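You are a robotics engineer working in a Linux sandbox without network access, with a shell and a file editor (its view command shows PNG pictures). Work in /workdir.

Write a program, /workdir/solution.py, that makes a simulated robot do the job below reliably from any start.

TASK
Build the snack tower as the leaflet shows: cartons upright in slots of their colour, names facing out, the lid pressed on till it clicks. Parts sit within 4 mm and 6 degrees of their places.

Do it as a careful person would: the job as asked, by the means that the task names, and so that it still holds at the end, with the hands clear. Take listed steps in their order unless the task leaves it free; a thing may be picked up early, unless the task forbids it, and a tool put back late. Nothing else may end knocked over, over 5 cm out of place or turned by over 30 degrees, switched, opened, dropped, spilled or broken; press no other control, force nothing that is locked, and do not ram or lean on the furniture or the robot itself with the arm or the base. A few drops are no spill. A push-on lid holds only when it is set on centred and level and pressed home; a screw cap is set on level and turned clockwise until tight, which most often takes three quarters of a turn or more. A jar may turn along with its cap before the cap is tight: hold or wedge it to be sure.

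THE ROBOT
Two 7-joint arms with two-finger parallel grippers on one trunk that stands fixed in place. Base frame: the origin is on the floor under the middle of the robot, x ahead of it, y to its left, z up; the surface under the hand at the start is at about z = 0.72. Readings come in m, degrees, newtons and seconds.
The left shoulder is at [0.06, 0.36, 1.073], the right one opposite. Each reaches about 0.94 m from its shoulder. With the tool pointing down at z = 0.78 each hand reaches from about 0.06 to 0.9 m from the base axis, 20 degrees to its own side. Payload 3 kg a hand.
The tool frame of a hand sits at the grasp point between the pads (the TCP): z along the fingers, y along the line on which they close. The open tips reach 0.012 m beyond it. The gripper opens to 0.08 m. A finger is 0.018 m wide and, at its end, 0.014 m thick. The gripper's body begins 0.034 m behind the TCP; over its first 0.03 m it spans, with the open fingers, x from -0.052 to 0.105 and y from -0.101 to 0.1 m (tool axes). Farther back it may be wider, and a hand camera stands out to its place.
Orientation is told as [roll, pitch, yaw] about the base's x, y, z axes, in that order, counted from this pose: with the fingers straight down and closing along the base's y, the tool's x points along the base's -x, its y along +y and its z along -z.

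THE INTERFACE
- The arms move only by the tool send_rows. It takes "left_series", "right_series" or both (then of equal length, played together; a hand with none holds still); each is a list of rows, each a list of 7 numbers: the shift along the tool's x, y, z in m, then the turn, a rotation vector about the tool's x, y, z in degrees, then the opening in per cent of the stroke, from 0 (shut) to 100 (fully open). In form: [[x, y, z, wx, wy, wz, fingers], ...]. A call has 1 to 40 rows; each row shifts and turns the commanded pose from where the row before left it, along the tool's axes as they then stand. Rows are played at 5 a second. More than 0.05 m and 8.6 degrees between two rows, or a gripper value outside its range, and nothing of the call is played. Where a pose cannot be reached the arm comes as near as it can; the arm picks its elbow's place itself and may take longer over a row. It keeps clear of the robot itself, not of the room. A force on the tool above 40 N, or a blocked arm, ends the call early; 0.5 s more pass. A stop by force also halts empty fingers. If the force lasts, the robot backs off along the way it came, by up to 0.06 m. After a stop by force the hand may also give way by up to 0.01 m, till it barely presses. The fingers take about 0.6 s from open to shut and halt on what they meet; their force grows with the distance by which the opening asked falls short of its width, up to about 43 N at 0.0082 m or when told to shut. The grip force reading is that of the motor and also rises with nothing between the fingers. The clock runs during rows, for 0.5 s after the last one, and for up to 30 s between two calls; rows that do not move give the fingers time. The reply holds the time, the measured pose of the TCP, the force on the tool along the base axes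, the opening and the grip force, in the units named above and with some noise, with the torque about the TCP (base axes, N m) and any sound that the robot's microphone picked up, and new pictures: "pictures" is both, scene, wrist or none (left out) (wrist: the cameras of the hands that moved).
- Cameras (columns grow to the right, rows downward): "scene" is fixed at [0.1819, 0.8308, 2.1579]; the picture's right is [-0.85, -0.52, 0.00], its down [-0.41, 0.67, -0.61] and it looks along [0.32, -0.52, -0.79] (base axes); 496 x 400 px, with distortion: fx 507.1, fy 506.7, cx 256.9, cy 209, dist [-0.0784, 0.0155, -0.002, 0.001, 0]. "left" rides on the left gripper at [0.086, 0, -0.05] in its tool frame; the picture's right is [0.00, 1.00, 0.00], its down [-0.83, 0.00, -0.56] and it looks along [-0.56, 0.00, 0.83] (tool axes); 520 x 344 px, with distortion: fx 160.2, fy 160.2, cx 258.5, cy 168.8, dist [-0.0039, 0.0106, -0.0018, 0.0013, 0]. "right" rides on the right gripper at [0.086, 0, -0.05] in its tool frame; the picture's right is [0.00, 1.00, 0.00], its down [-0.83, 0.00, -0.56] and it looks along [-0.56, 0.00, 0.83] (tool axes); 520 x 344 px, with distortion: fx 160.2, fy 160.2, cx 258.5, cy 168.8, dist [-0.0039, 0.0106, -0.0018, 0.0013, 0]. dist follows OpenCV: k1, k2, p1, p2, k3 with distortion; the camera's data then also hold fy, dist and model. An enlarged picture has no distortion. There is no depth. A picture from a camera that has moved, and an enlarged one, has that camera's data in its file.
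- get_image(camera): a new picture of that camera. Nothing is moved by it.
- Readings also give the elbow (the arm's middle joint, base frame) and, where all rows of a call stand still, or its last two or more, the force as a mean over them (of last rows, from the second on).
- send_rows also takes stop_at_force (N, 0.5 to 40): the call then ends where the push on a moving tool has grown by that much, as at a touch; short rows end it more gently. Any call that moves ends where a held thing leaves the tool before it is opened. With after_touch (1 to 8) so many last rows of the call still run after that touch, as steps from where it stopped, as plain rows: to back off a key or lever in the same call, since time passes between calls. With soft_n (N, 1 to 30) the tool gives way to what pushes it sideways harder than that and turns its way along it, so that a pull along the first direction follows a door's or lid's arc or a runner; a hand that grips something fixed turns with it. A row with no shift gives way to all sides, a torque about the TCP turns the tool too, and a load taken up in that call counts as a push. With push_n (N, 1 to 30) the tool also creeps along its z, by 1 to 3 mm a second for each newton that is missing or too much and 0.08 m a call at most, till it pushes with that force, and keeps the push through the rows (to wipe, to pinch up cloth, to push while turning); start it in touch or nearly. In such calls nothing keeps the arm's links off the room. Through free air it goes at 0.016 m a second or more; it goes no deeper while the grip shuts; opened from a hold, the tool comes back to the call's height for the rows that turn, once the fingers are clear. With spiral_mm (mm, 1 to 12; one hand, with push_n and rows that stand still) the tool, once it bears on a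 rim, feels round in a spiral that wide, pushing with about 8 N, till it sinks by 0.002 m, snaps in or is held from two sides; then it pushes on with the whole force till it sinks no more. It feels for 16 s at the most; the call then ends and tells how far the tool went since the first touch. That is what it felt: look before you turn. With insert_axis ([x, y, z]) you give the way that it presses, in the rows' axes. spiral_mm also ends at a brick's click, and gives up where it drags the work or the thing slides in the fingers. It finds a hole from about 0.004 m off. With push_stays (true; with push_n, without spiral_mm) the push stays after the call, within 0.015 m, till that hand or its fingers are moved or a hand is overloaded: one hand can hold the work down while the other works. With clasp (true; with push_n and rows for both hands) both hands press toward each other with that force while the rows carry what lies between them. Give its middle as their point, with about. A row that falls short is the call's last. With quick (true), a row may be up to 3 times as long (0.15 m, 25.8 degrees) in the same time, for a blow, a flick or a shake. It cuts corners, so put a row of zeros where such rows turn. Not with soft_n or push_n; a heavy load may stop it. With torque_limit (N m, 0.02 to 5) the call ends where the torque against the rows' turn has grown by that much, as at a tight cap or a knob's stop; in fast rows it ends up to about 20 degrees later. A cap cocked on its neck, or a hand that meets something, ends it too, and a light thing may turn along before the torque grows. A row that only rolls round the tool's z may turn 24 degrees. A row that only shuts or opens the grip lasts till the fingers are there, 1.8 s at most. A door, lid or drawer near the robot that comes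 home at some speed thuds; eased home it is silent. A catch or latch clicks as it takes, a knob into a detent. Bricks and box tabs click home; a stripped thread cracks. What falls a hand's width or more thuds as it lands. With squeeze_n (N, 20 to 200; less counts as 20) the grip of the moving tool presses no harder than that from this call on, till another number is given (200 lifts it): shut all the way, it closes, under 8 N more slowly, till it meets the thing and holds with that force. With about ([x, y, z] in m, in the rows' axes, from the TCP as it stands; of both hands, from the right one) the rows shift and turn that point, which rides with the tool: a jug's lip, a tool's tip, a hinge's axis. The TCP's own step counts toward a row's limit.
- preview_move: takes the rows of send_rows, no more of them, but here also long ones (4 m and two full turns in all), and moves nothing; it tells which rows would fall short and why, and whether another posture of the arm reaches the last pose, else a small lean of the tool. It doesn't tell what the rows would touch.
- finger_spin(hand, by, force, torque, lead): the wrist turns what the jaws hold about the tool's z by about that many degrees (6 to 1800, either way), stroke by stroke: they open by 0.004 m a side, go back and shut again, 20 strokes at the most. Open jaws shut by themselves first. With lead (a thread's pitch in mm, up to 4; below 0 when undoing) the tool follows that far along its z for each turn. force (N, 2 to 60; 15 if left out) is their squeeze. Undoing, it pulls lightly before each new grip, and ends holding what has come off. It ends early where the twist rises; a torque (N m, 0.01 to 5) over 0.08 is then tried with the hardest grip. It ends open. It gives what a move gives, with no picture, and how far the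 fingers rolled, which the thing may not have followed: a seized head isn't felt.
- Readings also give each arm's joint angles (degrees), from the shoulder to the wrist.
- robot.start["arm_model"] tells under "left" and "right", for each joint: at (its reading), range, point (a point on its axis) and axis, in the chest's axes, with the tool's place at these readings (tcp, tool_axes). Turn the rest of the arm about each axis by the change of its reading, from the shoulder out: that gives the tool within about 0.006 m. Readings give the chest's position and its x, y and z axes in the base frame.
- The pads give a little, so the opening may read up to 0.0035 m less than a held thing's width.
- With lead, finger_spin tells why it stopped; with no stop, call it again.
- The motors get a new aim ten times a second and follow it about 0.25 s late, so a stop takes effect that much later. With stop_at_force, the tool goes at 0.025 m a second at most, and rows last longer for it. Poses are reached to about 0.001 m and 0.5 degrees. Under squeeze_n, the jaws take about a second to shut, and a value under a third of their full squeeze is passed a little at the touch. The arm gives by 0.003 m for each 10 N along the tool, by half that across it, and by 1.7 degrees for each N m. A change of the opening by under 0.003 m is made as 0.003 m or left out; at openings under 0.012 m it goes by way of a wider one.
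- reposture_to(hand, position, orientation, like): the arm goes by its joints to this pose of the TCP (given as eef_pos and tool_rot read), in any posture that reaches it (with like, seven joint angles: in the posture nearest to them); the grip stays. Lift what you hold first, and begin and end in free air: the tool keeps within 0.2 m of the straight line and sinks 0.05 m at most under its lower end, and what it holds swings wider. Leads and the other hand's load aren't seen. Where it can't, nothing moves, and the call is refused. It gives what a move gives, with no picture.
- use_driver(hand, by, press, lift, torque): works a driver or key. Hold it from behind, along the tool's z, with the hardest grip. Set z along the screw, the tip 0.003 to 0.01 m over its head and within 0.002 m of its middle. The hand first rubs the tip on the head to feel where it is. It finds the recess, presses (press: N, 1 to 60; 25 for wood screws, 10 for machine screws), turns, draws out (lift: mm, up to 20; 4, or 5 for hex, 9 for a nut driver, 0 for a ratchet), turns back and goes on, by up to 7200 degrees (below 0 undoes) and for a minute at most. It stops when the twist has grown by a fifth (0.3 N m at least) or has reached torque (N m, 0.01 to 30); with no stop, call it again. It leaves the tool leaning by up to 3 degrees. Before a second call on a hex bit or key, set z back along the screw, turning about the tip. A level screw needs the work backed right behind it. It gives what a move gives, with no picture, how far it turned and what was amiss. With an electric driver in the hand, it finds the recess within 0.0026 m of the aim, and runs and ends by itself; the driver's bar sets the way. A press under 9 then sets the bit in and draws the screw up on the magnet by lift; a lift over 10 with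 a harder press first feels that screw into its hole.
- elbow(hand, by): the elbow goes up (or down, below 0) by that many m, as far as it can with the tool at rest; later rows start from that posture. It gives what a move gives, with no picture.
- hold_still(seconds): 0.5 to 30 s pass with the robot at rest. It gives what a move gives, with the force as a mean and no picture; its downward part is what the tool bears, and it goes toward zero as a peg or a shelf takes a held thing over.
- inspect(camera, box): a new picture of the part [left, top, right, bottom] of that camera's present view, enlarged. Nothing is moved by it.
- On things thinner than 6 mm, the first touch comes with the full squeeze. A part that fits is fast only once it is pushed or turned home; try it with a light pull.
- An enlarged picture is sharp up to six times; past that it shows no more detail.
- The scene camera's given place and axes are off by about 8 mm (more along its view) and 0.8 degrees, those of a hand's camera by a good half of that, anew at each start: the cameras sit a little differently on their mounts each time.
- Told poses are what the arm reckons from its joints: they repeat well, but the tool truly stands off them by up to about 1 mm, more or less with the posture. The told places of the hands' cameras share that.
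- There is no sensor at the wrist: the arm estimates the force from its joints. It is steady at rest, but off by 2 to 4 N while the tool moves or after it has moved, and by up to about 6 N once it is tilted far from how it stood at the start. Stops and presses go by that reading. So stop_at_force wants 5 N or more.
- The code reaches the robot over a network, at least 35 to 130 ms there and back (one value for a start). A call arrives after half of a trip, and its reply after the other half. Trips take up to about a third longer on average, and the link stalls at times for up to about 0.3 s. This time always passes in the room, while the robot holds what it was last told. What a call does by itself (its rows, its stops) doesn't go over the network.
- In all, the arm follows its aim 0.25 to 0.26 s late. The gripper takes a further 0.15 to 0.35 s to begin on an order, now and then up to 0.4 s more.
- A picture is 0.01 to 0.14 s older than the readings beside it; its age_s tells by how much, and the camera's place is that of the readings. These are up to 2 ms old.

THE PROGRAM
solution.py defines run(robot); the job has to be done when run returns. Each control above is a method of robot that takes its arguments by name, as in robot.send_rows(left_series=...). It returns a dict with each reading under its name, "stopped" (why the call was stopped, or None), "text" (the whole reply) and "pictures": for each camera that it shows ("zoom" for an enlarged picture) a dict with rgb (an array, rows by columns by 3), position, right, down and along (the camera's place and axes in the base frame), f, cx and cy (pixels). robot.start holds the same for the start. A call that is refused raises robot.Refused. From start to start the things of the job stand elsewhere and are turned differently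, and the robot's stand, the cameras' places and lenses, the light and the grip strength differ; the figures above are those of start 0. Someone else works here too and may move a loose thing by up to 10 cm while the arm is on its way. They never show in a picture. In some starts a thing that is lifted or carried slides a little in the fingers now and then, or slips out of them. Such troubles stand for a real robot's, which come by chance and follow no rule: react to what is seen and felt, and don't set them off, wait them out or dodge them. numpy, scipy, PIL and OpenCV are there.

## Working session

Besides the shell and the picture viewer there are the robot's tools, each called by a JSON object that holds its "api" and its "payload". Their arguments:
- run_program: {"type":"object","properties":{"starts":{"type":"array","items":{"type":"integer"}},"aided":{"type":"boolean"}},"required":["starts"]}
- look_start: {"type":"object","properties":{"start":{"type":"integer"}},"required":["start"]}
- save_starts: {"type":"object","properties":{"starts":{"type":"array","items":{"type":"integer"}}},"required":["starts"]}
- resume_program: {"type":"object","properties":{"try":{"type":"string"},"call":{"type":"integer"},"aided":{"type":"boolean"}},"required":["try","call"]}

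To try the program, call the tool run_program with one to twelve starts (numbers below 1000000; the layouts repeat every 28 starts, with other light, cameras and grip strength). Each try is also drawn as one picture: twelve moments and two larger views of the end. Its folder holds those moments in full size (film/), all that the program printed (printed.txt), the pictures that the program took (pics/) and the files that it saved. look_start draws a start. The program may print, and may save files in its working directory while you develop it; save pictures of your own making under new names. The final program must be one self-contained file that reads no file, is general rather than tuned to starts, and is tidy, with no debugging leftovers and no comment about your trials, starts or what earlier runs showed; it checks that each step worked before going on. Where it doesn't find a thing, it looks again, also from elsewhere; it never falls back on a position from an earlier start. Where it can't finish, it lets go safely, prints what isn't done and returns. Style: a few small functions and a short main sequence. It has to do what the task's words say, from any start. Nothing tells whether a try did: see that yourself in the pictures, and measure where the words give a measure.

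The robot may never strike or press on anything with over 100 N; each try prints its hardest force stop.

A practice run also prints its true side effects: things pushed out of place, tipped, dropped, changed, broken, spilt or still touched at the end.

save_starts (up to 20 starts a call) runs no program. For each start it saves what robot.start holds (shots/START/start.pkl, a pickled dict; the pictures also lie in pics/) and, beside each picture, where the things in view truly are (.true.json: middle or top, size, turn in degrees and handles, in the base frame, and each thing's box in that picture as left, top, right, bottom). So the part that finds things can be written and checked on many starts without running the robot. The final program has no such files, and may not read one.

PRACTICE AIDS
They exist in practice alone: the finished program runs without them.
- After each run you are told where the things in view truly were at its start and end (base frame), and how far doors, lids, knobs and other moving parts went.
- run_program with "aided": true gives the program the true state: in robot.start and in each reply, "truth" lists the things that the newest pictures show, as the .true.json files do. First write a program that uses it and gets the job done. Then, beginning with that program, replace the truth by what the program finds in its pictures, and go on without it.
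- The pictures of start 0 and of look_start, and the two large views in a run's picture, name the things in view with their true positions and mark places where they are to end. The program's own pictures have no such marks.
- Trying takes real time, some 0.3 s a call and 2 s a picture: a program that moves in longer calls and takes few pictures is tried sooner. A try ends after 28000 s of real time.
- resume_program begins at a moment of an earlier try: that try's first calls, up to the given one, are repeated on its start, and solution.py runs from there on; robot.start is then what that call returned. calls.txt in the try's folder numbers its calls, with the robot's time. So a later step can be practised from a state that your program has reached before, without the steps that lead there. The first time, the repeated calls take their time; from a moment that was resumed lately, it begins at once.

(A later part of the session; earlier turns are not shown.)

```bash
cd /workdir && cat src/30_reach.py src/40_arm.py
```

```text
# ---------------------------------------------------------------- reach and clearance

SIDES = {"left": 1, "right": -1}
UPPER_ARM, FOREARM, WRIST_OFFSET, HAND_LENGTH = 0.3266, 0.3928, 0.088, 0.207
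LONGEST = 0.713  # from shoulder to wrist with the elbow still a little bent
FOREARM_RADII = 0.055, 0.055, 0.08, 0.07, 0.07
HAND = np.array([  # balls that fill the hand: x, y, z, radius
    *product((-0.006, 0.006), np.linspace(-0.088, 0.088, 14), [-0.0475], [0.0135]),
    *product([0], np.linspace(-0.083, 0.083, 10), (-0.07, -0.096), [0.021]),
    *product([0], (-0.03, 0, 0.03), [-0.092], [0.031]),
    *product([-0.039], (-0.004, 0.004), (-0.056, -0.07), [0.014]),
    *product((0.088, 0.098), [0], (-0.06, -0.069), [0.0135]),
    *[(x, 0, 0.44 * x - 0.105, 0.009) for x in (0.04, 0.052, 0.064, 0.076)],
    *[(0.03 * np.cos(a), 0.03 * np.sin(a), -0.124, 0.016) for a in np.arange(8) * np.pi / 4],
    *product([0], [0], (-0.15, -0.18, -0.21, -0.25), [0.047]),
    *product([0], (0.05, 0.07), [-0.133], [0.023]), *product([0], (-0.06, -0.08), [-0.12], [0.011])])
FINGERS = np.array([(x, side * y, z, r) for x in (-0.003, 0.003) for side in (-1, 1) for y, z, r in (
    (0.007, 0.005, 0.007), (0.009, -0.004, 0.0085), (0.014, -0.015, 0.0095), (0.018, -0.026, 0.0095))])


def hand_balls(opening):
    spread = np.r_[np.zeros(len(HAND)), np.sign(FINGERS[:, 1]) / 2][:, None] * [0, 1, 0, 0]
    return np.vstack([HAND, FINGERS]) + np.multiply.outer(opening, spread)


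def posture(side, poses):
    """For tool poses, with the elbow up: wrist, elbow, spare reach, spare joint travel, last joint."""
    side = np.asarray(side)[..., None]
    shoulder = [0.06, 0, 1.073] + side * [0, 0.36, 0]
    axis = poses[..., :3, 2]
    knuckle = poses[..., :3, 3] - HAND_LENGTH * axis
    forearm = unit(knuckle - shoulder)
    for _ in range(6):
        offset = unit(forearm - dot(forearm, axis) * axis)
        wrist = knuckle - WRIST_OFFSET * offset
        span = np.linalg.norm(wrist - shoulder, axis=-1, keepdims=True)
        out = (wrist - shoulder) / span
        over = unit(UP - dot(UP, out) * out)
        along = (span ** 2 + UPPER_ARM ** 2 - FOREARM ** 2) / (2 * span)
        rise = np.sqrt(np.maximum(UPPER_ARM ** 2 - along ** 2, 0.002))
        slope = np.arctan2(rise, span - along) + np.radians(12.1)
        forearm = np.cos(slope) * out - np.sin(slope) * over
    roll = np.degrees(np.arccos(np.clip(dot(unit(np.cross(axis, forearm)), np.cross(over, -out)), -1, 1)))
    bend = np.degrees(np.arccos(np.clip(dot(forearm, axis), -1, 1)))
    spin = np.degrees(np.arctan2(-side * dot(offset, poses[..., :3, 1]), -dot(offset, poses[..., :3, 0])))
    spin = wrap(spin + 45)
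    travel = np.minimum.reduce([100 - roll, bend, 164 - abs(spin)])
    return wrist, shoulder + along * out + rise * over, LONGEST - span[..., 0], travel[..., 0], spin[..., 0]


def clearance(side, poses, balls, solids, enough=0.03):
    """Least gap between the solids and the forearm or the balls that ride with the tool."""
    wrist, elbow = posture(side, poses)[:2]
    across = 0.045 * unit(np.cross(poses[:, :3, 2], elbow - wrist))
    forearm = [wrist + across, wrist - across] + [wrist + t * (elbow - wrist) for t in (0.2, 0.4, 0.6)]
    centres = np.concatenate([apply(poses, balls[..., :3]), np.stack(forearm, 1)], 1)
    radii = np.broadcast_to(np.r_[balls.reshape(-1, *balls.shape[-2:])[0, :, 3], FOREARM_RADII], centres.shape[:2])
    x, y, z = np.ascontiguousarray(np.moveaxis(centres, -1, 0), np.float32)
    reach = np.float32(radii + enough)
    lowest, gaps = z - reach, np.full(radii.shape, enough)
    for pose, (width, depth, bottom, top) in solids:
        spread = np.hypot(width, depth or 0) / 2
        slant = np.hypot(*pose[:2, 2])
        near = lowest < pose[2, 3] + top + slant * spread
        near &= (x - pose[0, 3]) ** 2 + (y - pose[1, 3]) ** 2 < (reach + spread + slant * top) ** 2
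        if near.any():
            gap = distance(centres[near], [(pose, (width, depth, bottom, top))]) - radii[near]
            gaps[near] = np.minimum(gaps[near], gap)
    return gaps.min(1)


def strain(side, poses):
    """Cost of poses near the end of the reach or of a joint, across the body or far tilted; infinite if beyond."""
    wrist, _, reach, travel, _ = posture(side, poses)
    cost = sum(np.maximum(excess, 0) for excess in (1 - reach / 0.01, 2 - travel / 20, -3 * side * wrist[..., 1],
                                                    11 + 20 * poses[..., 2, 2]))
    return np.where((reach < 0) | (travel < 15), np.inf, cost)


def efforts(grips, places, play, solids):
    """For each place of a part and each grip, the cost of coming straight down to it, or infinity."""
    poses = np.array(places)[:, None] @ grips.hold
    sides, widths = [np.broadcast_to(values, poses.shape[:2]) for values in (grips.side, grips.width)]
    cost = np.maximum(strain(sides, poses), strain(sides, raised(poses, 0.09))) + grips.cost / 2
    gap = np.where(np.isfinite(cost), 0.014, 0)
    for height in (0, 0.025, 0.06):
        free = gap > 0.0015
        if free.any():
            balls = hand_balls(widths[free] + play)
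            gap[free] = np.minimum(gap[free], clearance(sides[free], raised(poses[free], height), balls, solids, 0.014))
    return cost + np.where(gap > 0.0015, 4 * (1 - gap / 0.014) ** 2, np.inf)


# ---------------------------------------------------------------- moving

FRAIL = 0.045  # across this much a carton cracks at a second squeeze


class Surprise(Exception):
    """Things are not as they were last seen."""


class Stuck(Exception):
    """The job can't go on."""


def glide(side, start, end, step=0.03, turn=7.5):
    """Poses from start to end; the hand turns the way round that its last joint allows."""
    yaws = [yaw_of(pose @ DOWN) for pose in (start, end)]
    leans = [Rotation.from_matrix((pose @ DOWN @ frame(yaw=-yaw))[:3, :3]).as_rotvec()
             for pose, yaw in zip((start, end), yaws)]
    spin = side * (posture(side, end)[4] - posture(side, start)[4])
    spin += wrap(yaws[1] - yaws[0] - spin)
    shift, lean = end[:3, 3] - start[:3, 3], leans[1] - leans[0]
    angle = np.hypot(spin, np.degrees(np.linalg.norm(lean)))
    count = int(max(np.linalg.norm(shift) / step, angle / turn)) + 1
    return [nudge(np.r_[start[:3, 3] + t * shift, leans[0] + t * lean]) @ frame(yaw=yaws[0] + t * spin) @ DOWN
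            for t in np.arange(1, count + 1) / count]


def within_reach(side, poses, spare=0.0):
    """The poses, drawn toward the shoulder where they lie too far out."""
    poses = np.array(poses)
    for _ in range(3):
        inward = unit([0.06, 0.36 * side] - poses[:, :2, 3])
        poses[:, :2, 3] += inward * np.maximum(spare - posture(side, poses)[2], 0)[:, None]
    return poses


def route(side, start, end, balls, solids):
    """Up, across and down, at the least height that keeps the hand and its load clear."""
    lowest, best = max(start[2, 3], end[2, 3]), (-np.inf, None)
    for height in np.arange(lowest, max(lowest, 1.16) + 0.001, 0.02):
        tops = [raised(pose, height - pose[2, 3]) for pose in (start, end)]
        way = within_reach(side, [tops[0], *glide(side, *tops, 0.008, 3)])
        gaps, steps = clearance(side, way, balls, solids), 0.002 * np.arange(len(way))
        ends = np.maximum(gaps[[0, -1]], 0.004) - 0.003
        spare = (gaps - np.minimum(np.minimum(ends[0] + steps, ends[1] + steps[::-1]), 0.02)).min()
        if spare > best[0] + 0.002 or spare >= 0:
            best = spare, tops
        if spare >= 0:
            break
    corners = [start, *best[1], end]
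    legs = [glide(side, a, b) for a, b in zip(corners, corners[1:]) if not np.allclose(a, b, atol=1e-4)]
    return [*within_reach(side, [start] + [pose for leg in legs for pose in leg + leg[-1:]])[1:-1], end]


class Arm:
    def __init__(self, robot, name):
        self.robot, self.name, self.side = robot, name, SIDES[name]
        self.reply, self.heard = robot.start, ""
        self.aim, self.opening = self.pose(), self.gap()
        self.first_pose = self.aim
        self.mount = np.eye(4)  # how the camera truly sits against its told place
        self.grey = None  # how it shows the table
        self.load, self.hold = None, None  # the part in the fingers, and the tool's pose in that part's frame
        self.way_back = None  # the move that would return it
        self.home = frame(0.45, 0.52 * self.side, 1.11) @ DOWN

    def pose(self):
        roll, pitch, yaw = self.reply[self.name + "_tool_rot"]
        return frame(*self.reply[self.name + "_eef_pos"], yaw, pitch, roll) @ DOWN

    def gap(self):
        return self.reply[self.name + "_finger_gap"]

    def force(self):
        return self.reply[self.name + "_ft_force"][2]

    def holds(self):
        return self.gap() - self.opening > 0.0006

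    def play(self, poses, **options):
        """Sends the tool through the poses; tells whether it got through without a stop."""
        rows = []
        for a, b in zip([self.aim, *poses], poses):
            step = inv(a) @ b
            turn = Rotation.from_matrix(step[:3, :3]).as_rotvec(degrees=True)
            rows.append(np.r_[step[:3, 3], turn, np.clip(self.opening / 0.0008, 0, 100)].tolist())
        for first in range(0, len(rows), 40):
            self.reply = self.robot.send_rows(**{self.name + "_series": rows[first:first + 40]}, **options)
            self.heard += self.reply.get("heard") or ""
            if self.reply["stopped"]:
                self.aim = self.pose()
                return False
        off = change_of(inv(poses[-1]) @ self.pose())
        self.aim = poses[-1] @ nudge(off * (1 if np.linalg.norm(off[:3]) > 0.002 else 0.25))
        return True

    def slide(self, end, step=0.02, **options):
        """A straight move."""
        return self.play(glide(self.side, self.aim, end, step, step * 350) + [end], **options)

    def fingers(self, opening, **options):
        self.opening = opening
        self.play([self.aim], **options)

    def grasp(self, kind, width):
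        """Shuts the fingers on a part; on a carton step by step, and only so far that it stays whole."""
        if kind not in CARTONS:
            return self.fingers(0, squeeze_n=200)
        for opening in np.arange(width - 0.0045, 0.008, -0.003):
            self.fingers(opening, squeeze_n=20)
            if self.gap() - opening > 0.002 or width > FRAIL:
                break

    def travel(self, end, solids):
        """Goes to the pose clear of the solids, and arrives with the elbow up, where the arm is truest."""
        if not self.play(route(self.side, self.aim, end, self.balls(), solids)):
            raise Surprise(self.reply["stopped"])
        if apart(self.aim, end)[0] > 0.025:
            self.reply = self.robot.reposture_to(hand=self.name, position=self.home[:3, 3].tolist(), orientation=[0, 0, 0],
                                                 like=list(self.robot.start[self.name + "_joint angles"]))
            self.aim = self.pose()
            raise Surprise(f"the {self.name} arm fell short")
        if np.linalg.norm(posture(self.side, end)[1] - self.reply[self.name + "_elbow"]) > 0.06:
            self.reply = self.robot.elbow(hand=self.name, by=0.2)
            self.aim = self.pose()
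            self.slide(end)

    def balls(self):
        """Balls that fill the hand and what it carries, in the tool's frame."""
        balls = hand_balls(max(self.gap(), self.opening))
        if self.load:
            rim = apply(inv(self.hold), outline(self.load)[0][::3, 0])
            balls = np.vstack([balls, np.c_[rim, np.full(len(rim), 0.004)]])
        return balls

    def look(self, at=None):
        """The camera's whole view, or an enlarged part of it around a point."""
        box = [0, 0, 520, 344]
        if at is not None:
            u, v = map(int, np.clip(self.view_from(self.pose()).project(at[None])[0], (100, 66), (420, 278)))
            box = [u - 100, v - 66, u + 100, v + 66]
        picture = self.robot.inspect(camera=self.name, box=box)["pictures"]["zoom"]
        if self.load:
            self.load.pose = self.pose() @ inv(self.hold)
        return View(self, picture, self.pose(), self.gap())

    def view_from(self, pose):
        """The view, as far as its geometry goes, that the camera would have with the tool at this pose."""
        picture = dict(self.robot.start["pictures"][self.name])
        first = self.first_pose
        for key in ("right", "down", "along"):
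            picture[key] = (pose @ inv(first))[:3, :3] @ picture[key]
        picture["position"] = apply(pose @ inv(first), np.array([picture["position"]]))[0]
        return View(self, picture, pose, self.gap())
```

```bash
cd /workdir && cat src/50_plan.py
```

```text
# ---------------------------------------------------------------- planning

PICK_PLAY, RELEASE_PLAY = 0.011, 0.006  # how much wider than the part the fingers open
DETOUR = 5.0  # the cost of setting a part down on the way
ORDER = ["large tier", *STEPS]
TIER_RIM = np.vstack([ring(0.092, 0.01)[::2, 0], [(x, -0.111, 0.01) for x in np.linspace(-0.028, 0.028, 5)]])
Move = namedtuple("Move", "cost part grip end seat", defaults=[None] * 4)
NO_MOVE = Move(np.inf)


def grip_table(rows):
    return np.rec.array([(side, *row) for side in SIDES.values() for row in rows],
                        [("side", int), ("hold", float, (4, 4)), ("width", float), ("cost", float)])


@cache
def grips(kind):
    """Ways to hold a standing part squarely: the arm's side, the tool's pose in the part's frame, ..."""
    height, widths, most = GRIPS[kind]
    return grip_table([(frame(z=height, yaw=turn, pitch=tilt) @ DOWN, width, (tilt / 22) ** 2)
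                       for turn, width in widths.items() for tilt in range(-most, most + 1, 10)])


@cache
def skew_grips(kind):
    """Ways to take a box by its corners: good for lifting it out of a tight place, not for putting it in."""
    width, depth, _, _ = SHAPES[kind][0]
    rows = [(frame(x=shift, z=GRIPS[kind][0], yaw=turn + skew, pitch=tilt) @ DOWN,
             abs(frame(yaw=turn + skew)[:2, 1]) @ [width, depth], 2 + (tilt / 35) ** 2 + (skew / 20) ** 2 + 60 * abs(shift))
            for turn, skew, tilt in product(range(0, 360, 90), range(-30, 31, 5), range(-55, 56, 5))
            for shift in ((0,) if turn % 180 or width == depth else (-0.01, 0, 0.01))]
    return grip_table([row for row in rows if kind not in CARTONS or row[1] < FRAIL or np.isclose(row[1], width)])


@cache
def lying_grips(kind):
    """Ways to take a fallen part: from above or leaning over one end, with the fingertips clear of the table."""
    width, depth, _, height = SHAPES[kind][0]
    if kind == "topper":
        return grip_table([(frame(z=0.037, yaw=turn) @ frame(x=0.0103 * side, pitch=90 * side) @ DOWN, width, 0)
                           for turn in (90, 270) for side in (-1, 1)])
    leans = [*product([height - 0.012], range(35, 106, 10)), *product([height / 2], range(70, 111, 10)),
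             *product([0.012], range(75, 146, 10))]
    return grip_table([(frame(z=along, yaw=turn) @ frame(x=side * out, pitch=side * tilt) @ DOWN, between,
                        2 * (along < height - 0.012) + 60 * out)
                       for turn, (between, across) in zip(range(0, 360, 90), [(depth, width), (width, depth)] * 2)
                       for out in {max(0.0165 - across / 2, 0), max(0.0165 - across / 2, across / 2 - 0.008)}
                       for side in (-1, 1) for along, tilt in leans])


def grips_for(part, skew=False):
    return (lying_grips if part.fallen() else skew_grips if skew else grips)(part.kind)


def best_move(part, ends, solids, seat=None, extra=0, skew=False):
    """The cheapest way to bring the part to one of the end poses."""
    ways = grips_for(part, skew)
    take = efforts(ways, [part.pose], PICK_PLAY, solids)[0]
    best = np.argsort(take)[:max(np.isfinite(take).sum(), 1)][:16 if skew else 120]
    costs = take[best] + efforts(ways[best], ends, RELEASE_PLAY, solids) + np.reshape(extra, (-1, 1))
    end, way = np.unravel_index(costs.argmin(), costs.shape)
    return Move(costs.min(), part, ways[best[way]], ends[end], seat)


def cheapest(moves):
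    return min(moves, key=lambda move: move.cost, default=NO_MOVE)


def alike(kind, pose):
    """The poses in which a part fills a seat equally well."""
    count = SYMMETRY.get(kind, 1)
    return [pose @ frame(yaw=360 * i / count) for i in range(count)]


def tower(base):
    """The parts of the finished tower on a large tier at this pose."""
    parts = [Part("large tier", base)]
    for kind, (holder, seats, _) in STEPS.items():
        under = next(part for part in parts if part.kind == holder)
        parts += [Part(kind, under.pose @ seat) for seat in seats]
    return parts


class Scene:
    """What stands where, and the moves that lead from there to the tower."""

    def __init__(self, parts):
        self.parts = parts
        self.ground = cv2.convexHull(np.float32([part.pose[:2, 3] for part in parts if part.kind in ORDER]))

    def solids(self, *but):
        return solids_of(self.parts, *but) + [(frame(), (4, 4, 0, TABLE - 0.002))]

    def one(self, kind):
        return next(part for part in self.parts if part.kind == kind)

    def loose(self, kinds=STEPS):
        return [part for part in self.parts if part.kind in kinds and part.seat is None]

    def built(self):
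        return [part for part in self.parts if part.seat is not None or part.kind == "large tier"]

    def shift(self, part, pose):
        """Notes a part's new pose; the parts of the tower go together."""
        change = pose @ inv(part.pose)
        for moved in self.built() if part in self.built() else [part]:
            moved.pose = change @ moved.pose

    def open_seats(self, kind):
        holder, seats, _ = STEPS[kind]
        taken = [part.seat for part in self.parts if part.kind == kind]
        return {i: self.one(holder).pose @ seat for i, seat in enumerate(seats) if i not in taken}

    def outlook(self, kind, base, *but):
        """The solids as they will stand when this kind's time comes, and each grip's cost at each of its seats."""
        earlier, plan = ORDER[:ORDER.index(kind)], tower(base)
        solids = (self.solids(*but, *[part for part in self.parts if part.kind in [*earlier, kind]])
                  + solids_of(part for part in plan if part.kind in earlier))
        seats = [part for part in plan if part.kind == kind]
        return solids, np.array([efforts(grips(kind), alike(kind, seat.pose), RELEASE_PLAY,
                                         solids + solids_of(seats, seat)).min(0) for seat in seats])

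    def onward(self, kind, poses, base):
        """For each pose of a loose part, the cost of going from there into each seat when its time comes."""
        solids, give = self.outlook(kind, base)
        return (efforts(grips(kind), poses, PICK_PLAY, solids)[:, None] + give).min(-1)

    def free_places(self, part, keep_clear, radius):
        """A few poses among the parts on the table with room for this one and the fingers."""
        cells = AREA[::5, ::5].reshape(-1, 3)
        cells = cells[[cv2.pointPolygonTest(self.ground, tuple(cell[:2]), True) > -0.01 for cell in cells]]
        room = distance(cells + 0.015 * UP, solids_of(self.parts, part) + keep_clear) - radius
        worth = np.minimum(room, 0.05) - 0.05 * np.linalg.norm(cells - part.pose[:3, 3], axis=1)
        spots = []
        for i in np.argsort(-worth):
            if room[i] > 0.012 and len(spots) < 12 and all(np.linalg.norm(cells[i] - s) > 0.05 for s in spots):
                spots.append(cells[i])
        return [frame(*spot, yaw) for spot in spots for yaw in range(0, 360, 30 if part.kind in BOXES else 120)]

    def aside(self, part, seat=None, base=None, keep_clear=()):
        """The move to a free place from which the part can later go into the seat, or into any."""
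        base = self.one("large tier").pose if base is None else base
        ends = self.free_places(part, [(base, (0.24, None, 0, 1)), *keep_clear], SHAPES[part.kind][0][0] / 2)
        if not ends or part.kind == "topper":
            return NO_MOVE
        later = np.minimum(self.onward(part.kind, ends, base), 2 * DETOUR)
        later = later.mean(1) / 2 if seat is None else later[:, seat]
        return cheapest(best_move(part, ends, self.solids(part), None, later, skew)
                        for skew in {False, part.kind in BOXES})

    def turn_round(self, part):
        """The move that lays a fallen box down where it is easier to stand up."""
        places, ways, solids = self.free_places(part, [], 0.045), grips_for(part), self.solids(part)
        ends = [laid(part.kind, place, turn + flip, top) for place in places
                for turn, _, top in rests(part.kind) for flip in (0, 180)]
        if not ends:
            return NO_MOVE
        ways = ways[ways.cost < 1]
        later = efforts(ways, ends, PICK_PLAY, solids) + efforts(ways, places, PICK_PLAY, solids).min(0)
        return best_move(part, ends, solids, None, later.min(1))

    def unblock(self, part):
        """The move that sets a neighbour aside, to free that grip of the part which the fewest of them hinder."""
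        near = [other for other in self.loose(ORDER[:-1]) if other is not part and apart(other.pose, part.pose)[0] < 0.25]
        costs = np.array([efforts(grips_for(part), [part.pose], PICK_PLAY, self.solids(part, *near) + extra)[0]
                          for extra in [[], *map(Part.solids, near)]])
        guilty = costs[1:] > costs[0] + 3
        way = np.where(guilty.any(0), costs[0] + DETOUR * guilty.sum(0), np.inf).argmin()
        move = cheapest(self.aside(other, keep_clear=[(upright(part.pose @ grips_for(part).hold[way], TABLE), (0.24, None, 0, 1))])
                        for other, hinders in zip(near, guilty[:, way]) if hinders)
        return move._replace(cost=move.cost + DETOUR)

    def stand_up(self, part):
        """The move to make now for a fallen box."""
        move, turn = self.aside(part), self.turn_round(part)
        move = cheapest([move, turn._replace(cost=turn.cost + DETOUR / 2)])
        return move if move.cost < 3 * DETOUR else cheapest([move, self.unblock(part)])

    def next_move(self, kind):
        """The move to make now for this step: into a seat if it can be, else one that prepares it."""
        parts, seats = self.loose([kind]), self.open_seats(kind)
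        direct = {(part, i): best_move(part, alike(kind, seat), self.solids(part), i)
                  for part in parts for i, seat in seats.items()}
        pairs = min((list(zip(order, seats)) for order in permutations(parts)),
                    key=lambda pairs: sum(min(direct[pair].cost, DETOUR + 2) for pair in pairs))
        move = cheapest(direct[pair] for pair in pairs)
        if move.cost > DETOUR:
            detour = cheapest(self.aside(part, i) for part, i in pairs)
            if detour.cost > DETOUR:
                detour = cheapest([detour, *map(self.unblock, parts)])
            move = move if move.cost < detour.cost + DETOUR / 2 else detour
        return move

    def rescue(self, kind):
        """The move for a part of a later step that the growing tower would shut in, if there is one."""
        base = self.one("large tier").pose
        for part in self.loose(ORDER[ORDER.index(kind) + 1:]):
            if apart(part.pose, base)[0] < 0.22:
                now, later = [efforts(grips(part.kind), [part.pose], PICK_PLAY, solids).min()
                              for solids in (self.solids(part), self.outlook(part.kind, base, *self.loose())[0])]
                if later > max(now + 1, DETOUR - 1) and (move := self.aside(part)).cost < 2 * DETOUR:
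                    return move
        return None

    def hardship(self, base, bound=np.inf):
        """The cost of the hardest seat of a tower on a large tier at this pose."""
        worst = 0
        for kind in ("green", "purple", "topper", "yellow", "column"):
            solids, give = self.outlook(kind, base, *self.loose())
            if kind == "topper":
                give = (give + efforts(grips(kind), [self.one(kind).pose], PICK_PLAY, solids)) / 2
            worst = max(worst, 2 * give.min(1).max())
            if worst >= bound:
                break
        return worst

    def tier_move(self):
        """The slide of the large tier that brings all seats in reach, if one is needed, and what is in its way."""
        tier = self.one("large tier")
        best, in_way, options = Move(self.hardship(tier.pose)), [], []
        for x, y, turn in product(np.arange(-6, 1) * 0.015, np.arange(-2, 3) * 0.02, range(-60, 61, 20)):
            cost = 2.5 + np.hypot(x, y) / 0.05 + abs(turn) / 60
            if cost < best.cost:
                path = np.array([frame(t * x, t * y) @ tier.pose @ frame(yaw=t * turn) for t in (0.35, 0.7, 1)])
                hit = [part for part in self.parts if part is not tier and apart(part.pose, path[-1])[0] < 0.36
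                       and distance(apply(path, TIER_RIM), part.solids()).min() < 0.006]
                if all(part.kind in ORDER[:-1] for part in hit):
                    options.append((cost + 2 * len(hit), path[-1], hit))
        for cost, end, hit in sorted(options, key=lambda option: option[0]):
            if cost + 0.5 < best.cost and (cost := cost + self.hardship(end, best.cost - cost)) < best.cost:
                move = best_move(tier, [end], self.solids(tier, *hit))
                if cost + move.cost / 2 < best.cost:
                    best, in_way = move._replace(cost=cost + move.cost / 2), hit
        return best, in_way
```

```bash
cd /workdir && cat dev/trace.py dev/drop_test.py dev/ed.py dev/lg.sh dev/lv.py dev/sheet.py dev/crop.py; ls dev; ls; ls runs | tail -30
```

```text
# ======== development logger
import pickle, time, traceback
_F=open('log.txt','w');_V=[];_T={};_R=[None]
_KIND={'large':'large tier','yellow':'yellow','green':'green','gold':'column','small':'small tier','purple':'purple','round':'lid','pink':'topper'}
def _log(*a): print('%6.1f'%_R[0].clock,*a,file=_F,flush=True)
def _p(P):
    t=np.degrees(np.arccos(np.clip(abs(P[2,2]),0,1)))
    return '(%.4f %.4f %.4f y%.1f t%.1f)'%(*P[:3,3],yaw_of(P),t)
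def _d(a,b):
    s=inv(a)@b;return '[%.1f %.1f %.1f | %.1f %.1f %.1f]'%(*(s[:3,3]*1000),*Rotation.from_matrix(s[:3,:3]).as_rotvec(degrees=True))
class _Robot:
    def __init__(s,r): s.r=r;s.Refused=r.Refused;s.start=r.start;s.clock=0;s.truth=None;s.n=0;s.seen=[];s.pos={n:np.zeros(3) for n in SIDES}
    def __getattr__(s,k):
        def call(**kw):
            r=getattr(s.r,k)(**kw);s.clock=r.get('clock',s.clock);s.n+=1
            s.pos={n:r.get(n+'_eef_pos',s.pos[n]) for n in SIDES}
            if r.get('truth'):
                s.truth=r['truth'];job=_T.get('job')
                for t in s.truth:
                    if t['name'].split()[0] not in _KIND: continue
                    c=np.array(t['centre']);old=[o for n,o in s.seen if n==t['name']]
                    if not old or min(np.linalg.norm(c-o) for o in old)>.004:
                        s.seen.append((t['name'],c))
                        if s.n>18 and c[2]<.79 and min(np.linalg.norm(np.array(r.get(n+'_eef_pos',s.pos[n]))-c) for n in SIDES)>.1 and (c[2]<.765 or t.get('tilt')):
                            _log('MOVED call',s.n,t['name'],t['centre'],t['yaw'],'tilt',t.get('tilt'))
            if k=='elbow': _log('    elbow',kw['hand'],r[kw['hand']+'_elbow'],r[kw['hand']+'_joint angles'])
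            if k=='reposture_to': _log('REPOSTURE',kw['hand'],r['stopped'])
            if k=='send_rows':
                n='left' if 'left_series' in kw else 'right'
                if r[n+'_joint angles'][3]<34: _log('    STRETCHED',n,r[n+'_joint angles'])
                if r['stopped'] or r.get('heard') or abs(np.array(r[n+'_ft_force'])).max()>6: _log('    !call',s.n,n,'stopped:',r['stopped'],'heard:',r.get('heard'),'F',r[n+'_ft_force'],r[n+'_eef_pos'],'gap',r[n+'_finger_gap'])
            return r
        return call
_look=Arm.look
def _look2(self,*a,**k):
    v=_look(self,*a,**k);v.n=len(_V)
    _V.append(dict(arm=self.name,rgb=v.rgb.astype(np.uint8),told=v.told,focal=v.focal,middle=v.middle,tool=self.pose(),gap=self.gap(),mount=self.mount,truth=_R[0].truth,call=_R[0].n,
        parts=[(p.kind,p.pose,p.seat) for p in _T['job'].scene.parts] if _T['job'].scene else []))
    _log('  view',v.n,'call',_R[0].n,self.name,_p(self.pose()@DOWN),'gap',self.gap(),'elb %.0f'%(1000*np.linalg.norm(posture(self.side,self.pose())[1]-self.reply[self.name+'_elbow'])),'aimerr',_d(self.aim,self.pose()));return v
Arm.look=_look2
def _err(part):
    tr=''
    if _R[0].truth and part.kind in ORDER:
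        c=apply(part.pose,np.array([[0,-.009*(part.kind=='large tier'),(SHAPES[part.kind][-1][3] if part.kind!='topper' else .109)/2]]))[0]
        T=[t for t in _R[0].truth if _KIND.get(t['name'].split()[0])==part.kind]
        if T: t=min(T,key=lambda t:np.linalg.norm(t['centre']-c));tr='ERR %s yaw %.0f tilt %s/%.0f'%(((c-t['centre'])*1000).round(1),wrap(yaw_of(part.pose)-t['yaw']),t.get('tilt'),np.degrees(np.arccos(min(1,part.pose[2,2]))))
    return tr
_fit=fit
def fit(views,part,others,*a,**k):
    before=part.pose;r=_fit(views,part,others,*a,**k);who=[f.name for f in traceback.extract_stack(limit=5)[:-1] if f.name not in('match','likeness','<listcomp>')][-1]
    if who=='find_fallen' or who=='check_around' and not r<.4 or len(views)>3 and r>.65 and who in('find','confirm','update'): return r
    _log('    fit',who,part.kind,'%.2f'%r,_d(before,part.pose),_err(part));return r
_col=coloured
def coloured(views,points,colour,solids):
    r=_col(views,points,colour,solids)
    if r<.6 and len(points)==28 and len(views)<4: _log('    colour',colour,'%.2f'%r,len(views))
    return r
_ff=find_fallen
def find_fallen(views,kind,*a):
    r=_ff(views,kind,*a);_log('FALLEN',kind,*[_p(p.pose)+_err(p) for p in r]);return r
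_ct=contrasts
def contrasts(views,part,*a):
    r=_ct(views,part,*a)
    if len(views)==1: _log('    contrasts',part.kind,r.round(2))
    return r
def _wrap(name):
    f=getattr(Job,name)
    def g(self,*a,**k):
        _T['job']=self;m=[x for x in a if isinstance(x,Move) and x.part]
        _log(name,*(['%s cost %.1f side %d tilt %.0f w%.0f'%(m[0].part.kind,m[0].cost,m[0].grip.side,np.degrees(np.arccos(min(1,-m[0].grip.hold[2,2]))),m[0].grip.width*1000),_p(m[0].part.pose),'->',m[0].seat,_p(m[0].end)] if m and name in('take','slide_tier') else []),'call',_R[0].n)
        try: return f(self,*a,**k)
        except (Surprise,Stuck) as e:
            if not getattr(e,'told',0): e.told=1;_log('RAISED',type(e).__name__,e)
            raise
    setattr(Job,name,g)
for _n in 'first_survey survey take slide_tier put_in put_down study stand_up press empty_hands withdraw'.split(): _wrap(_n)
_ml=Job.measure_load
def _ml2(self,arm,*a,**k):
    h=arm.hold;v=_ml(self,arm,*a,**k);part=arm.load;P=arm.pose()@inv(arm.hold)
    _log('    hold change',_d(inv(h),inv(arm.hold)),_err(Part(part.kind,P)));return v
Job.measure_load=_ml2
_run=run
def run(robot):
    _R[0]=_Robot(robot);t=time.time()
    try: _run(_R[0])
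    except Exception: _log(traceback.format_exc());print(traceback.format_exc()[-600:])
    print('real %.0fs cpu %.0fs views %d'%(time.time()-t,time.process_time(),len(_V)))
    for v in _V: v['rgb']=cv2.imencode('.jpg',v['rgb'],[1,97,cv2.IMWRITE_JPEG_SAMPLING_FACTOR,cv2.IMWRITE_JPEG_SAMPLING_FACTOR_444])[1]
    pickle.dump(dict(views=_V,grey={a.name:a.grey for a in _T['job'].arms.values()},mount={a.name:a.mount for a in _T['job'].arms.values()}),open('log.pkl','wb'))
def _drop(job,kind,sign,h=.09):
    sc=job.scene
    m=cheapest(best_move(p,[raised(p.pose,.08)],sc.solids(p)) for p in sc.loose([kind]))
    if m.cost==np.inf: return
    arm=job.take(m);arm.slide(raised(arm.aim,h))
    arm.slide(raised(m.part.pose,h)@frame(z=.07)@frame(roll=sign[0],pitch=sign[1])@frame(z=-.07)@arm.hold);arm.load=None;arm.fingers(.06);arm.slide(raised(arm.aim,.05))
    _log('DROPPED',kind)
def _run(robot):
    job=Job(robot);job.first_survey();rng=np.random.default_rng(int(job.scene.one('lid').pose[0,3]*1e4))
    for kind in rng.permutation(BOXES):
        try: _drop(job,kind,[(22,0),(-22,0),(0,25),(22,10)][rng.integers(4)],.07)
        except Surprise as e: print('drop',e);job.empty_hands()
        for attempt in range(3):
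            try:
                job.empty_hands();job.survey();print(kind,'fallen:',[p.kind for p in job.scene.loose() if p.fallen()]);job.stand_up();break
            except Surprise as e: print('again',e)
            except Stuck as e: print('STUCK',e);job.withdraw();return
    job.withdraw()
def sub(f,a,b):
    f='/workdir/'+f;s=open(f).read();assert s.count(a)==1,(f,a,s.count(a));open(f,'w').write(s.replace(a,b))
def between(f,a,b,new):
    f='/workdir/'+f;s=open(f).read();i=s.index(a);j=s.index(b,i+1) if b else len(s);open(f,'w').write(s[:i]+new+s[j:])
G,V,F,R,A,P,J,T=['src/10_geometry.py','src/20_vision.py','src/25_find.py','src/30_reach.py','src/40_arm.py','src/50_plan.py','src/60_job.py','dev/trace.py']
#!/bin/bash
# compact log between two times: lg.sh run t0 t1
awk -v a=$2 -v b=$3 '$1>=a&&$1<=b' /workdir/runs/$1/log.txt | grep -v 'view .* 1.0[34].*gap 0.0[78]\|MOVED.*0\.[89][0-9]*\]\|^ *[0-9.]* put_in\| elbow ' | sed 's/ aimerr.*//; s/stopped in row \([0-9]*\) ([a-z]* hand): \(.\{22\}\).*heard/row \1 \2 heard/; s/^ *\([0-9]*\)\.[0-9] */\1 /; s/ tilt 0$//; s/hold change/hold/; s/fit //; s/heard: None //;s/stopped: //' | cut -c1-${4:-125} | awk '/ view /{printf "%s v%s c%s e%s ",$1,$3,$5,$NF;next}{$1="";print}'
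# load logged views
from common import *
def logged(run):
    D=pickle.load(open(f'/workdir/runs/{run}/log.pkl','rb'))
    arms={n:FakeArm(n) for n in SIDES}
    for n in arms: arms[n].mount=D['mount'][n];arms[n].grey=D['grey'][n]
    V=[]
    for v in D['views']:
        t=v['told'];rgb=cv2.imdecode(v['rgb'],1)
        pic=dict(rgb=rgb,f=v['focal'],cx=v['middle'][0],cy=v['middle'][1],position=t[:3,3],right=t[:3,0],down=t[:3,1],along=t[:3,2])
        w=View(arms[v['arm']],pic,v['tool'],v['gap']);w.tool=v['tool'];w.gap=v['gap'];w.truth=v['truth'];w.call=v['call']
        w.parts=[]
        for k,p,s in v['parts']:
            q=Part(k,p);q.seat=s;w.parts.append(q)
        V.append(w)
    return V
if __name__=='__main__':
    V=logged(sys.argv[1]);sc=float(sys.argv[2]);ims=[]
    for i in sys.argv[3:]:
        v=V[int(i)];im=overlay(v,v.parts,sc);cv2.putText(im,i,(5,20),0,.7,(255,0,0),2);ims.append(im)
    n=1 if len(ims)==1 else 2
    while len(ims)%n: ims.append(ims[0]*0)
    cv2.imwrite('/workdir/o.png',np.vstack([np.hstack(ims[i:i+n]) for i in range(0,len(ims),n)]))
from lv import *
# sheet.py w cols run:view ...
w,n=int(sys.argv[1]),int(sys.argv[2]);C={};ims=[]
for a in sys.argv[3:]:
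    r,i=a.split(':');V=C.get(r) or C.setdefault(r,logged(r));im=cv2.resize(V[int(i)].rgb[...,::-1].astype(np.uint8),(w,w*2//3),interpolation=cv2.INTER_AREA)
    cv2.putText(im,r[9:]+':'+i,(5,15),0,.5,(255,0,0),2);ims.append(im)
while len(ims)%n: ims.append(ims[0]*0)
cv2.imwrite('/workdir/o.png',np.vstack([np.hstack(ims[i:i+n]) for i in range(0,len(ims),n)]))
from lv import *
# crop.py scale w h cols run:view[:cx:cy] ...
sc,w,h,n=float(sys.argv[1]),int(sys.argv[2]),int(sys.argv[3]),int(sys.argv[4]);ims=[];C={}
for a in sys.argv[5:]:
    r,i,*c=a.split(':');V=C.get(r) or C.setdefault(r,logged(r));v=V[int(i)];c=[int(x) for x in c] or [260,170]
    im=overlay(v,v.parts,sc);x0=int(np.clip(c[0]-w/2,0,520-w)*sc);y0=int(np.clip(c[1]-h/2,0,347-h)*sc)
    im=im[y0:y0+int(h*sc),x0:x0+int(w*sc)].copy();cv2.putText(im,r[4:]+':'+i,(5,15),0,.5,(255,0,0),2);ims.append(im)
while len(ims)%n: ims.append(ims[0]*0)
cv2.imwrite('/workdir/o.png',np.vstack([np.hstack(ims[i:i+n]) for i in range(0,len(ims),n)]))
art.pkl
collect.py
common.py
crop.py
drop_test.py
ed.py
faces.pkl
faces2.pkl
fallen_data.py
fallen_found.pkl
gaps.py
geo.py
grip_test.py
hand.py
lg.sh
lv.py
mkworlds.py
mounts.pkl
plan_test.py
prints.pkl
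sheet.py
showsurvey.py
t_art.py
t_art2.py
t_art3.py
t_cal.py
t_cal2.py
t_cam.py
t_cam2.py
t_col.py
t_det.py
t_face.py
t_face2.py
t_fail.py
t_fallen.py
t_fallen2.py
t_fallen3.py
t_fallen4.py
t_hand.py
t_inhand.py
t_inhand2.py
t_inhand3.py
t_map.py
t_print0.py
t_print1.py
t_print2.py
t_print3.py
t_rack.py
t_rough.py
t_share.py
t_share2.py
t_standup.py
t_top.py
t_weak.py
trace.py
worlds.pkl
__pycache__
base.py
dev
last.py
lay.py
mk.sh
mont.py
o.png
o2.png
pics
rect.py
runs
shots
solution.py
src
src_v1
src_v2
start0
v
016_start7
017_start1
018_start1
019_start1
020_start3
021_start29
021_start35
022_start0
022_start10
022_start12
022_start3
023_start10
024_start10
025_start28
025_start30
025_start31
025_start32
025_start33
025_start34
025_start36
025_start37
025_start38
025_start39
025_start40
025_start41
026_start56
026_start59
027_start56
028_start56
029_start56
```

```bash
cd /workdir && dev/lg.sh 026_start56 520 1030 | cut -c1-170 | head -150
```

```text
520 v65 c214 e5  confirm purple 0.83 [0.0 -1.6 0.3 | -0.4 -0.0 -0.0] ERR [-1.9 -0.5 0. ] yaw -101 tilt 90/90
 contrasts purple [ 0. -0.61]
 take purple cost 7.0 side 1 tilt 85 w16 (0.6321 0.2150 0.7390 y-46.7 t90.0) -> None (0.5825 0.1947 0.7390 y60.0 t90.0) ca
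525 v66 c216 e38  confirm purple 0.94 [-0.0 1.2 1.9 | 0.2 -0.0 0.0] ERR [ 0.2 -1.2 0. ] yaw -101 tilt 90/90
 put_down call 219
538 v67 c223 e58  measure_load purple 1.00 [-0.4 -0.8 0.5 | -0.1 0.4 -0.1] ERR [ 1.3 1.3 -0.8] yaw 44 tilt 90/91
 hold [-0.4 -0.8 0.5 | -0.1 0.4 -0.1] ERR [ 1.3 1.3 -0.8] yaw 44 tilt 90/91
544 v68 c228 e57  confirm purple 1.00 [0.0 0.6 -1.3 | 0.0 0.0 -0.0] ERR [0.8 0.2 0. ] yaw -142 tilt 90/90
 study call 228
552 v69 c230 e24  confirm purple 0.82 [0.0 2.2 -1.3 | 1.3 0.0 -0.0] ERR [-1.1 -0.3 0. ] yaw -143 tilt 90/90
 contrasts purple [0.46 0. ]
 take purple cost 1.9 side 1 tilt 45 w16 (0.5788 0.1938 0.7390 y58.7 t90.0) -> None (0.5850 0.1950 0.7200 y-120.0 t0.0) ca
561 v70 c232 e22  confirm purple 0.83 [0.0 -2.1 0.9 | -0.8 -0.0 0.0] ERR [ 0.8 -0.4 0. ] yaw -142 tilt 90/90
 put_down call 235
573 v71 c237 e50  measure_load purple 1.00 [2.2 0.1 1.2 | 0.4 -1.3 0.0] ERR [-0.6 -0.5 1.5] yaw -180 tilt 0/1
 hold [2.2 0.1 1.2 | 0.4 -1.3 0.0] ERR [-0.6 -0.5 1.5] yaw -180 tilt 0/1
 !call 239 left row 8 the force on the tool F [1.3, 1.2, 0.4] [0.5852, 0.1942, 0.7783] gap 0.0156
579 v72 c242 e49  confirm purple 0.95 [-0.8 -0.1 0.0 | 0.0 0.0 -0.7] ERR [-1.7 -2.2 0. ] yaw 179 tilt 0/0
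 take column cost 0.0 side 1 tilt 0 w36 (0.6235 -0.0124 0.7200 y74.1 t0.0) -> None (0.6235 -0.0124 0.8000 y74.1 t0.0) call
584 v73 c244 e39  confirm column 0.85 [0.6 0.7 0.0 | 0.0 0.0 0.4] ERR [-1.1 0.3 0.5] yaw -0 tilt 0/0
 colour green 0.57 1
 MOVED call 250 yellow wafer carton [0.593, -0.162, 0.73] -21.0 tilt 90
 MOVED call 250 gold square column [0.641, -0.087, 0.744] 49.0 tilt 90
 MOVED call 251 gold square column [0.645, -0.082, 0.738] 50.0 tilt 90
 DROPPED column
 empty_hands call 251
 survey call 251
 confirm yellow 0.39 [0.8 -0.3 0.0 | 0.0 0.0 4.6] ERR [17.8 62.4 34. ] yaw -2 tilt 90/0
 confirm column 0.28 [0.5 -3.3 0.0 | 0.0 0.0 -1.0] ERR [-18.7 70. 33.5] yaw 24 tilt 90/0
 confirm green 0.60 [0.3 0.4 0.0 | 0.0 0.0 3.5] ERR [28.9 -1.4 0. ] yaw 6 tilt 0/0
 FALLEN yellow
 FALLEN column (0.6047 -0.0495 0.7380 y50.4 t90.0)ERR [-0.7 -0.4 0. ] yaw 0 tilt 90/90
 confirm green 0.61 [-0.6 -0.8 0.0 | 0.0 0.0 -2.8] ERR [28.3 -2.2 0. ] yaw 3 tilt 0/0
 FALLEN yellow (0.6078 -0.1214 0.7300 y-21.1 t90.0)ERR [-1.1 -0.4 0. ] yaw -0 tilt 90/90
 stand_up call 290
 study call 290
753 v90 c295 e40  confirm yellow 0.98 [-0.6 0.0 0.2 | 0.0 0.1 0.0] ERR [-1.6 -0.5 0. ] yaw -0 tilt 90/90
 contrasts yellow [0. 0.8]
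 take column cost 6.8 side -1 tilt 125 w36 (0.6046 -0.0493 0.7380 y50.2 t90.0) -> None (0.5610 0.0075 0.7380 y60.0 t90.0)
759 v91 c297 e26  confirm column 0.84 [-0.6 0.0 -0.5 | 0.0 0.2 0.0] ERR [-1.5 -0.3 0. ] yaw 0 tilt 90/90
 colour green 0.54 1
 put_down call 300
767 v92 c302 e23  measure_load column 0.75 [-0.4 0.6 -1.1 | -0.3 -0.5 -0.3] ERR [-2.1 0.7 0.8] yaw 0 tilt 90/90
 hold [-0.4 0.6 -1.1 | -0.3 -0.5 -0.3] ERR [-2.1 0.7 0.8] yaw 0 tilt 90/90
 !call 304 right row 8 the force on the tool F [0.2, 0.7, 0.4] [0.573, 0.0023, 0.7482] gap 0.0359
773 v93 c307 e20  confirm column 0.80 [1.7 0.0 0.9 | 0.0 0.4 0.0] ERR [-0.5 0.1 0. ] yaw 0 tilt 90/90
 take column cost 1.4 side -1 tilt 55 w36 (0.5627 0.0085 0.7380 y60.4 t90.0) -> None (0.5700 0.0150 0.7200 y-120.0 t0.0) c
782 v94 c309 e8  confirm column 0.85 [-0.4 0.0 2.0 | 0.0 0.1 0.0] ERR [ 1. -1.1 0. ] yaw 1 tilt 90/90
 put_down call 312
797 v95 c316 e61  measure_load column 0.97 [0.1 1.4 1.7 | 0.5 -0.0 0.1] ERR [ 0.6 -0.7 1.8] yaw 0 tilt 0/0
 hold [0.1 1.4 1.7 | 0.5 -0.0 0.1] ERR [ 0.6 -0.7 1.8] yaw 0 tilt 0/0
 colour purple 0.35 1
 !call 318 right row 8 the force on the tool F [-1.4, 1.5, 0.3] [0.5701, 0.0148, 0.7988] gap 0.0359
804 v96 c321 e62  confirm column 0.61 [2.7 0.2 0.0 | 0.0 0.0 9.8] ERR [ 0. -3.3 -0.5] yaw 10 tilt 0/0
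 take green cost 6.9 side -1 tilt 10 w20 (0.5643 -0.1512 0.7200 y-2.7 t0.0) -> None (0.6450 0.0000 0.7200 y0.0 t0.0) call
808 v97 c323 e42  confirm green 0.77 [-1.4 -0.9 0.0 | 0.0 0.0 -0.5] ERR [26.8 -3.1 0. ] yaw 3 tilt 0/0
 put_down call 326
817 v98 c328 e48  measure_load green 0.75 [-0.1 1.0 -2.5 | 0.0 0.0 1.2] ERR [27.6 0.7 -2.2] yaw 1 tilt 0/0
 hold [-0.1 1.0 -2.5 | 0.0 0.0 1.2] ERR [27.6 0.7 -2.2] yaw 1 tilt 0/0
823 v99 c333 e45  confirm green 0.65 [-2.2 -0.3 0.0 | 0.0 0.0 4.3] ERR [23.8 0.6 0. ] yaw 5 tilt 0/0
 take yellow cost 8.0 side -1 tilt 105 w52 (0.6072 -0.1214 0.7300 y-21.0 t90.0) -> None (0.6520 -0.0519 0.7300 y-30.0 t90.
829 v100 c335 e24  confirm yellow 1.00 [1.0 0.0 -1.9 | 0.0 0.3 0.0] ERR [0.2 0.8 0. ] yaw 0 tilt 90/90
 !call 339 right None heard: crack F [-1.8, -0.6, 1.3] [0.582, -0.1909, 0.7362] gap 0.046
 put_down call 340
841 v101 c342 e18  measure_load yellow 0.98 [-0.8 -2.8 -0.3 | -2.8 0.1 0.3] ERR [-0.5 1.5 -0.6] yaw 0 tilt 90/87
 hold [-0.8 -2.8 -0.3 | -2.8 0.1 0.3] ERR [-0.5 1.5 -0.6] yaw 0 tilt 90/87
 !call 344 right row 8 the force on the tool F [-2.4, 0.0, -0.3] [0.6147, -0.1185, 0.7367] gap 0.0437
848 v102 c347 e18  confirm yellow 0.76 [-1.7 0.0 -0.2 | 0.0 -0.4 -0.0] ERR [-2.6 2.1 0. ] yaw -0 tilt 90/90
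 study call 347
856 v103 c351 e26  confirm yellow 0.81 [-0.9 0.0 2.4 | 0.0 0.1 0.0] ERR [-4.5 0.4 0. ] yaw -0 tilt 90/90
 contrasts yellow [0. 0.8]
 take yellow cost 3.5 side 1 tilt 55 w52 (0.6487 -0.0526 0.7300 y-30.2 t90.0) -> None (0.6000 -0.1800 0.7200 y-30.0 t0.0)
873 v104 c354 e54  confirm yellow 0.74 [0.3 0.0 -0.8 | 0.0 -0.1 -0.0] ERR [-3.9 1. 0. ] yaw -0 tilt 90/90
 put_down call 359
888 v105 c363 e24  measure_load yellow 0.86 [3.2 -0.2 -1.9 | 0.2 0.0 0.1] ERR [ 2.1 -3.6 0.5] yaw 0 tilt 0/0
 hold [3.2 -0.2 -1.9 | 0.2 0.0 0.1] ERR [ 2.1 -3.6 0.5] yaw 0 tilt 0/0
 colour purple 0.00 1
 RAISED Surprise a purple is not where it was
 empty_hands call 363
 put_down call 363
895 v106 c367 e54  measure_load yellow 0.84 [-0.2 -0.1 0.3 | -0.1 0.1 -0.0] ERR [ 2.8 -3. -1.1] yaw -0 tilt 90/90
 hold [-0.2 -0.1 0.3 | -0.1 0.1 -0.0] ERR [ 2.8 -3. -1.1] yaw -0 tilt 90/90
902 v107 c372 e53  confirm yellow 0.77 [-0.8 0.0 0.2 | 0.0 0.0 0.0] ERR [ 2.3 -1.8 0. ] yaw -0 tilt 90/90
 survey call 372
 confirm green 0.60 [-1.2 0.9 0.0 | 0.0 0.0 3.0] ERR [22.5 1.4 0. ] yaw 8 tilt 0/0
 stand_up call 394
 study call 394
954 v116 c398 e40  confirm yellow 0.66 [-3.4 0.0 0.9 | 0.0 0.1 0.0] ERR [-0.9 -0.8 0. ] yaw -0 tilt 90/90
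 RAISED Surprise a yellow is not where it was
 empty_hands call 398
 survey call 398
 confirm green 0.58 [-0.5 -0.8 0.0 | 0.0 0.0 -2.5] ERR [22.1 0.5 0. ] yaw 5 tilt 0/0
 stand_up call 416
 study call 416
1015 v125 c421 e64  confirm yellow 0.66 [-3.5 0.0 1.3 | 0.0 0.2 0.0] ERR [-1.1 -0.8 0. ] yaw -0 tilt 90/90
 RAISED Surprise a yellow is not where it was
 withdraw call 421
 empty_hands call 421
```

```bash
cd /workdir/dev && cat common.py | head -60; python3 sheet.py 420 3 026_start56:90 026_start56:103 026_start56:116 026_start56:125 026_start56:97 026_start56:105
```

```text
import pickle,glob,sys,time
for f in sorted(glob.glob('/workdir/src/[1-5]*.py')): exec(compile(open(f).read(),f,'exec'))
KIND={'large':'large tier','yellow':'yellow','green':'green','gold':'column','small':'small tier','purple':'purple','round':'lid','pink':'topper'}
STARTS=[1,2,3,5,6,7,8,9,10,11,12,13]
class FakeArm:
    def __init__(s,n): s.name=n;s.mount=np.eye(4);s.side=SIDES[n];s.grey=np.ones(3)
def true_parts(T):
    P=[]
    for t in T:
        k=KIND.get(t['name'].split()[0])
        if not k: continue
        p=frame(*t['centre'][:2],t['centre'][2]-t['size'][2]/2 if t['centre'][2]>0.775 else TABLE,t['yaw'])
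        if k=='large tier': p=p@frame(y=0.009)
        P.append(Part(k,p))
    return P
def load(s):
    D=pickle.load(open(f'/workdir/runs/009_start{s}/log.pkl','rb'))
    arms={n:FakeArm(n) for n in SIDES}
    V=[View(arms[l['hand']],l['pic'],l['tool'],0.08) for l in D['log']]
    return arms,[v for v,l in zip(V,D['log']) if l['tag']=='survey'],[v for v,l in zip(V,D['log']) if l['tag']=='tier'],true_parts(D['truth']),D
def overlay(view,parts,scale=2,others=None):
    im=cv2.resize(view.rgb[...,::-1].astype(np.uint8),None,fx=scale,fy=scale,interpolation=cv2.INTER_CUBIC)
    for p in parts:
        if p.kind=='leaflet': continue
        S=apply(p.pose,outline(p,(inv(p.pose)@view.camera())[:3,3])[0][:,0])
        S=S[view.shows(S,solids_of(parts) if others is None else others+p.solids())]
        for u in view.project(S): cv2.circle(im,tuple(np.round((u+.5)*scale-.5).astype(int)),1,(0,0,255),-1)
    return im
COL={'yellow':(0,200,255),'green':(0,140,0),'purple':(200,60,160),'column':(0,120,180),'topper':(150,100,255),'rack':(0,0,255)}
def draw(parts,scale=620,label=''):
    im=np.full((int(.62*scale),int(.92*scale),3),255,np.uint8)
    for p in parts:
        for pose,(w,d,b,t) in p.solids():
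            X=np.array([(i*w/2,j*d/2,z) for i in(1,-1) for j in(1,-1) for z in(b,t)]) if d else ring(w/2,t)[:,0]
            X=apply(pose,X);U=cv2.convexHull(np.int32(np.c_[(.37-X[:,1])*scale,(1.05-X[:,0])*scale]))
            cv2.polylines(im,[U],True,COL.get(p.kind,(90,90,90)),2 if p.seat is None else 1)
    cv2.putText(im,label,(5,20),0,.6,(0,0,0),1);cv2.rectangle(im,(0,0),im.shape[1::-1],(0,0,0),2)
    return im
```

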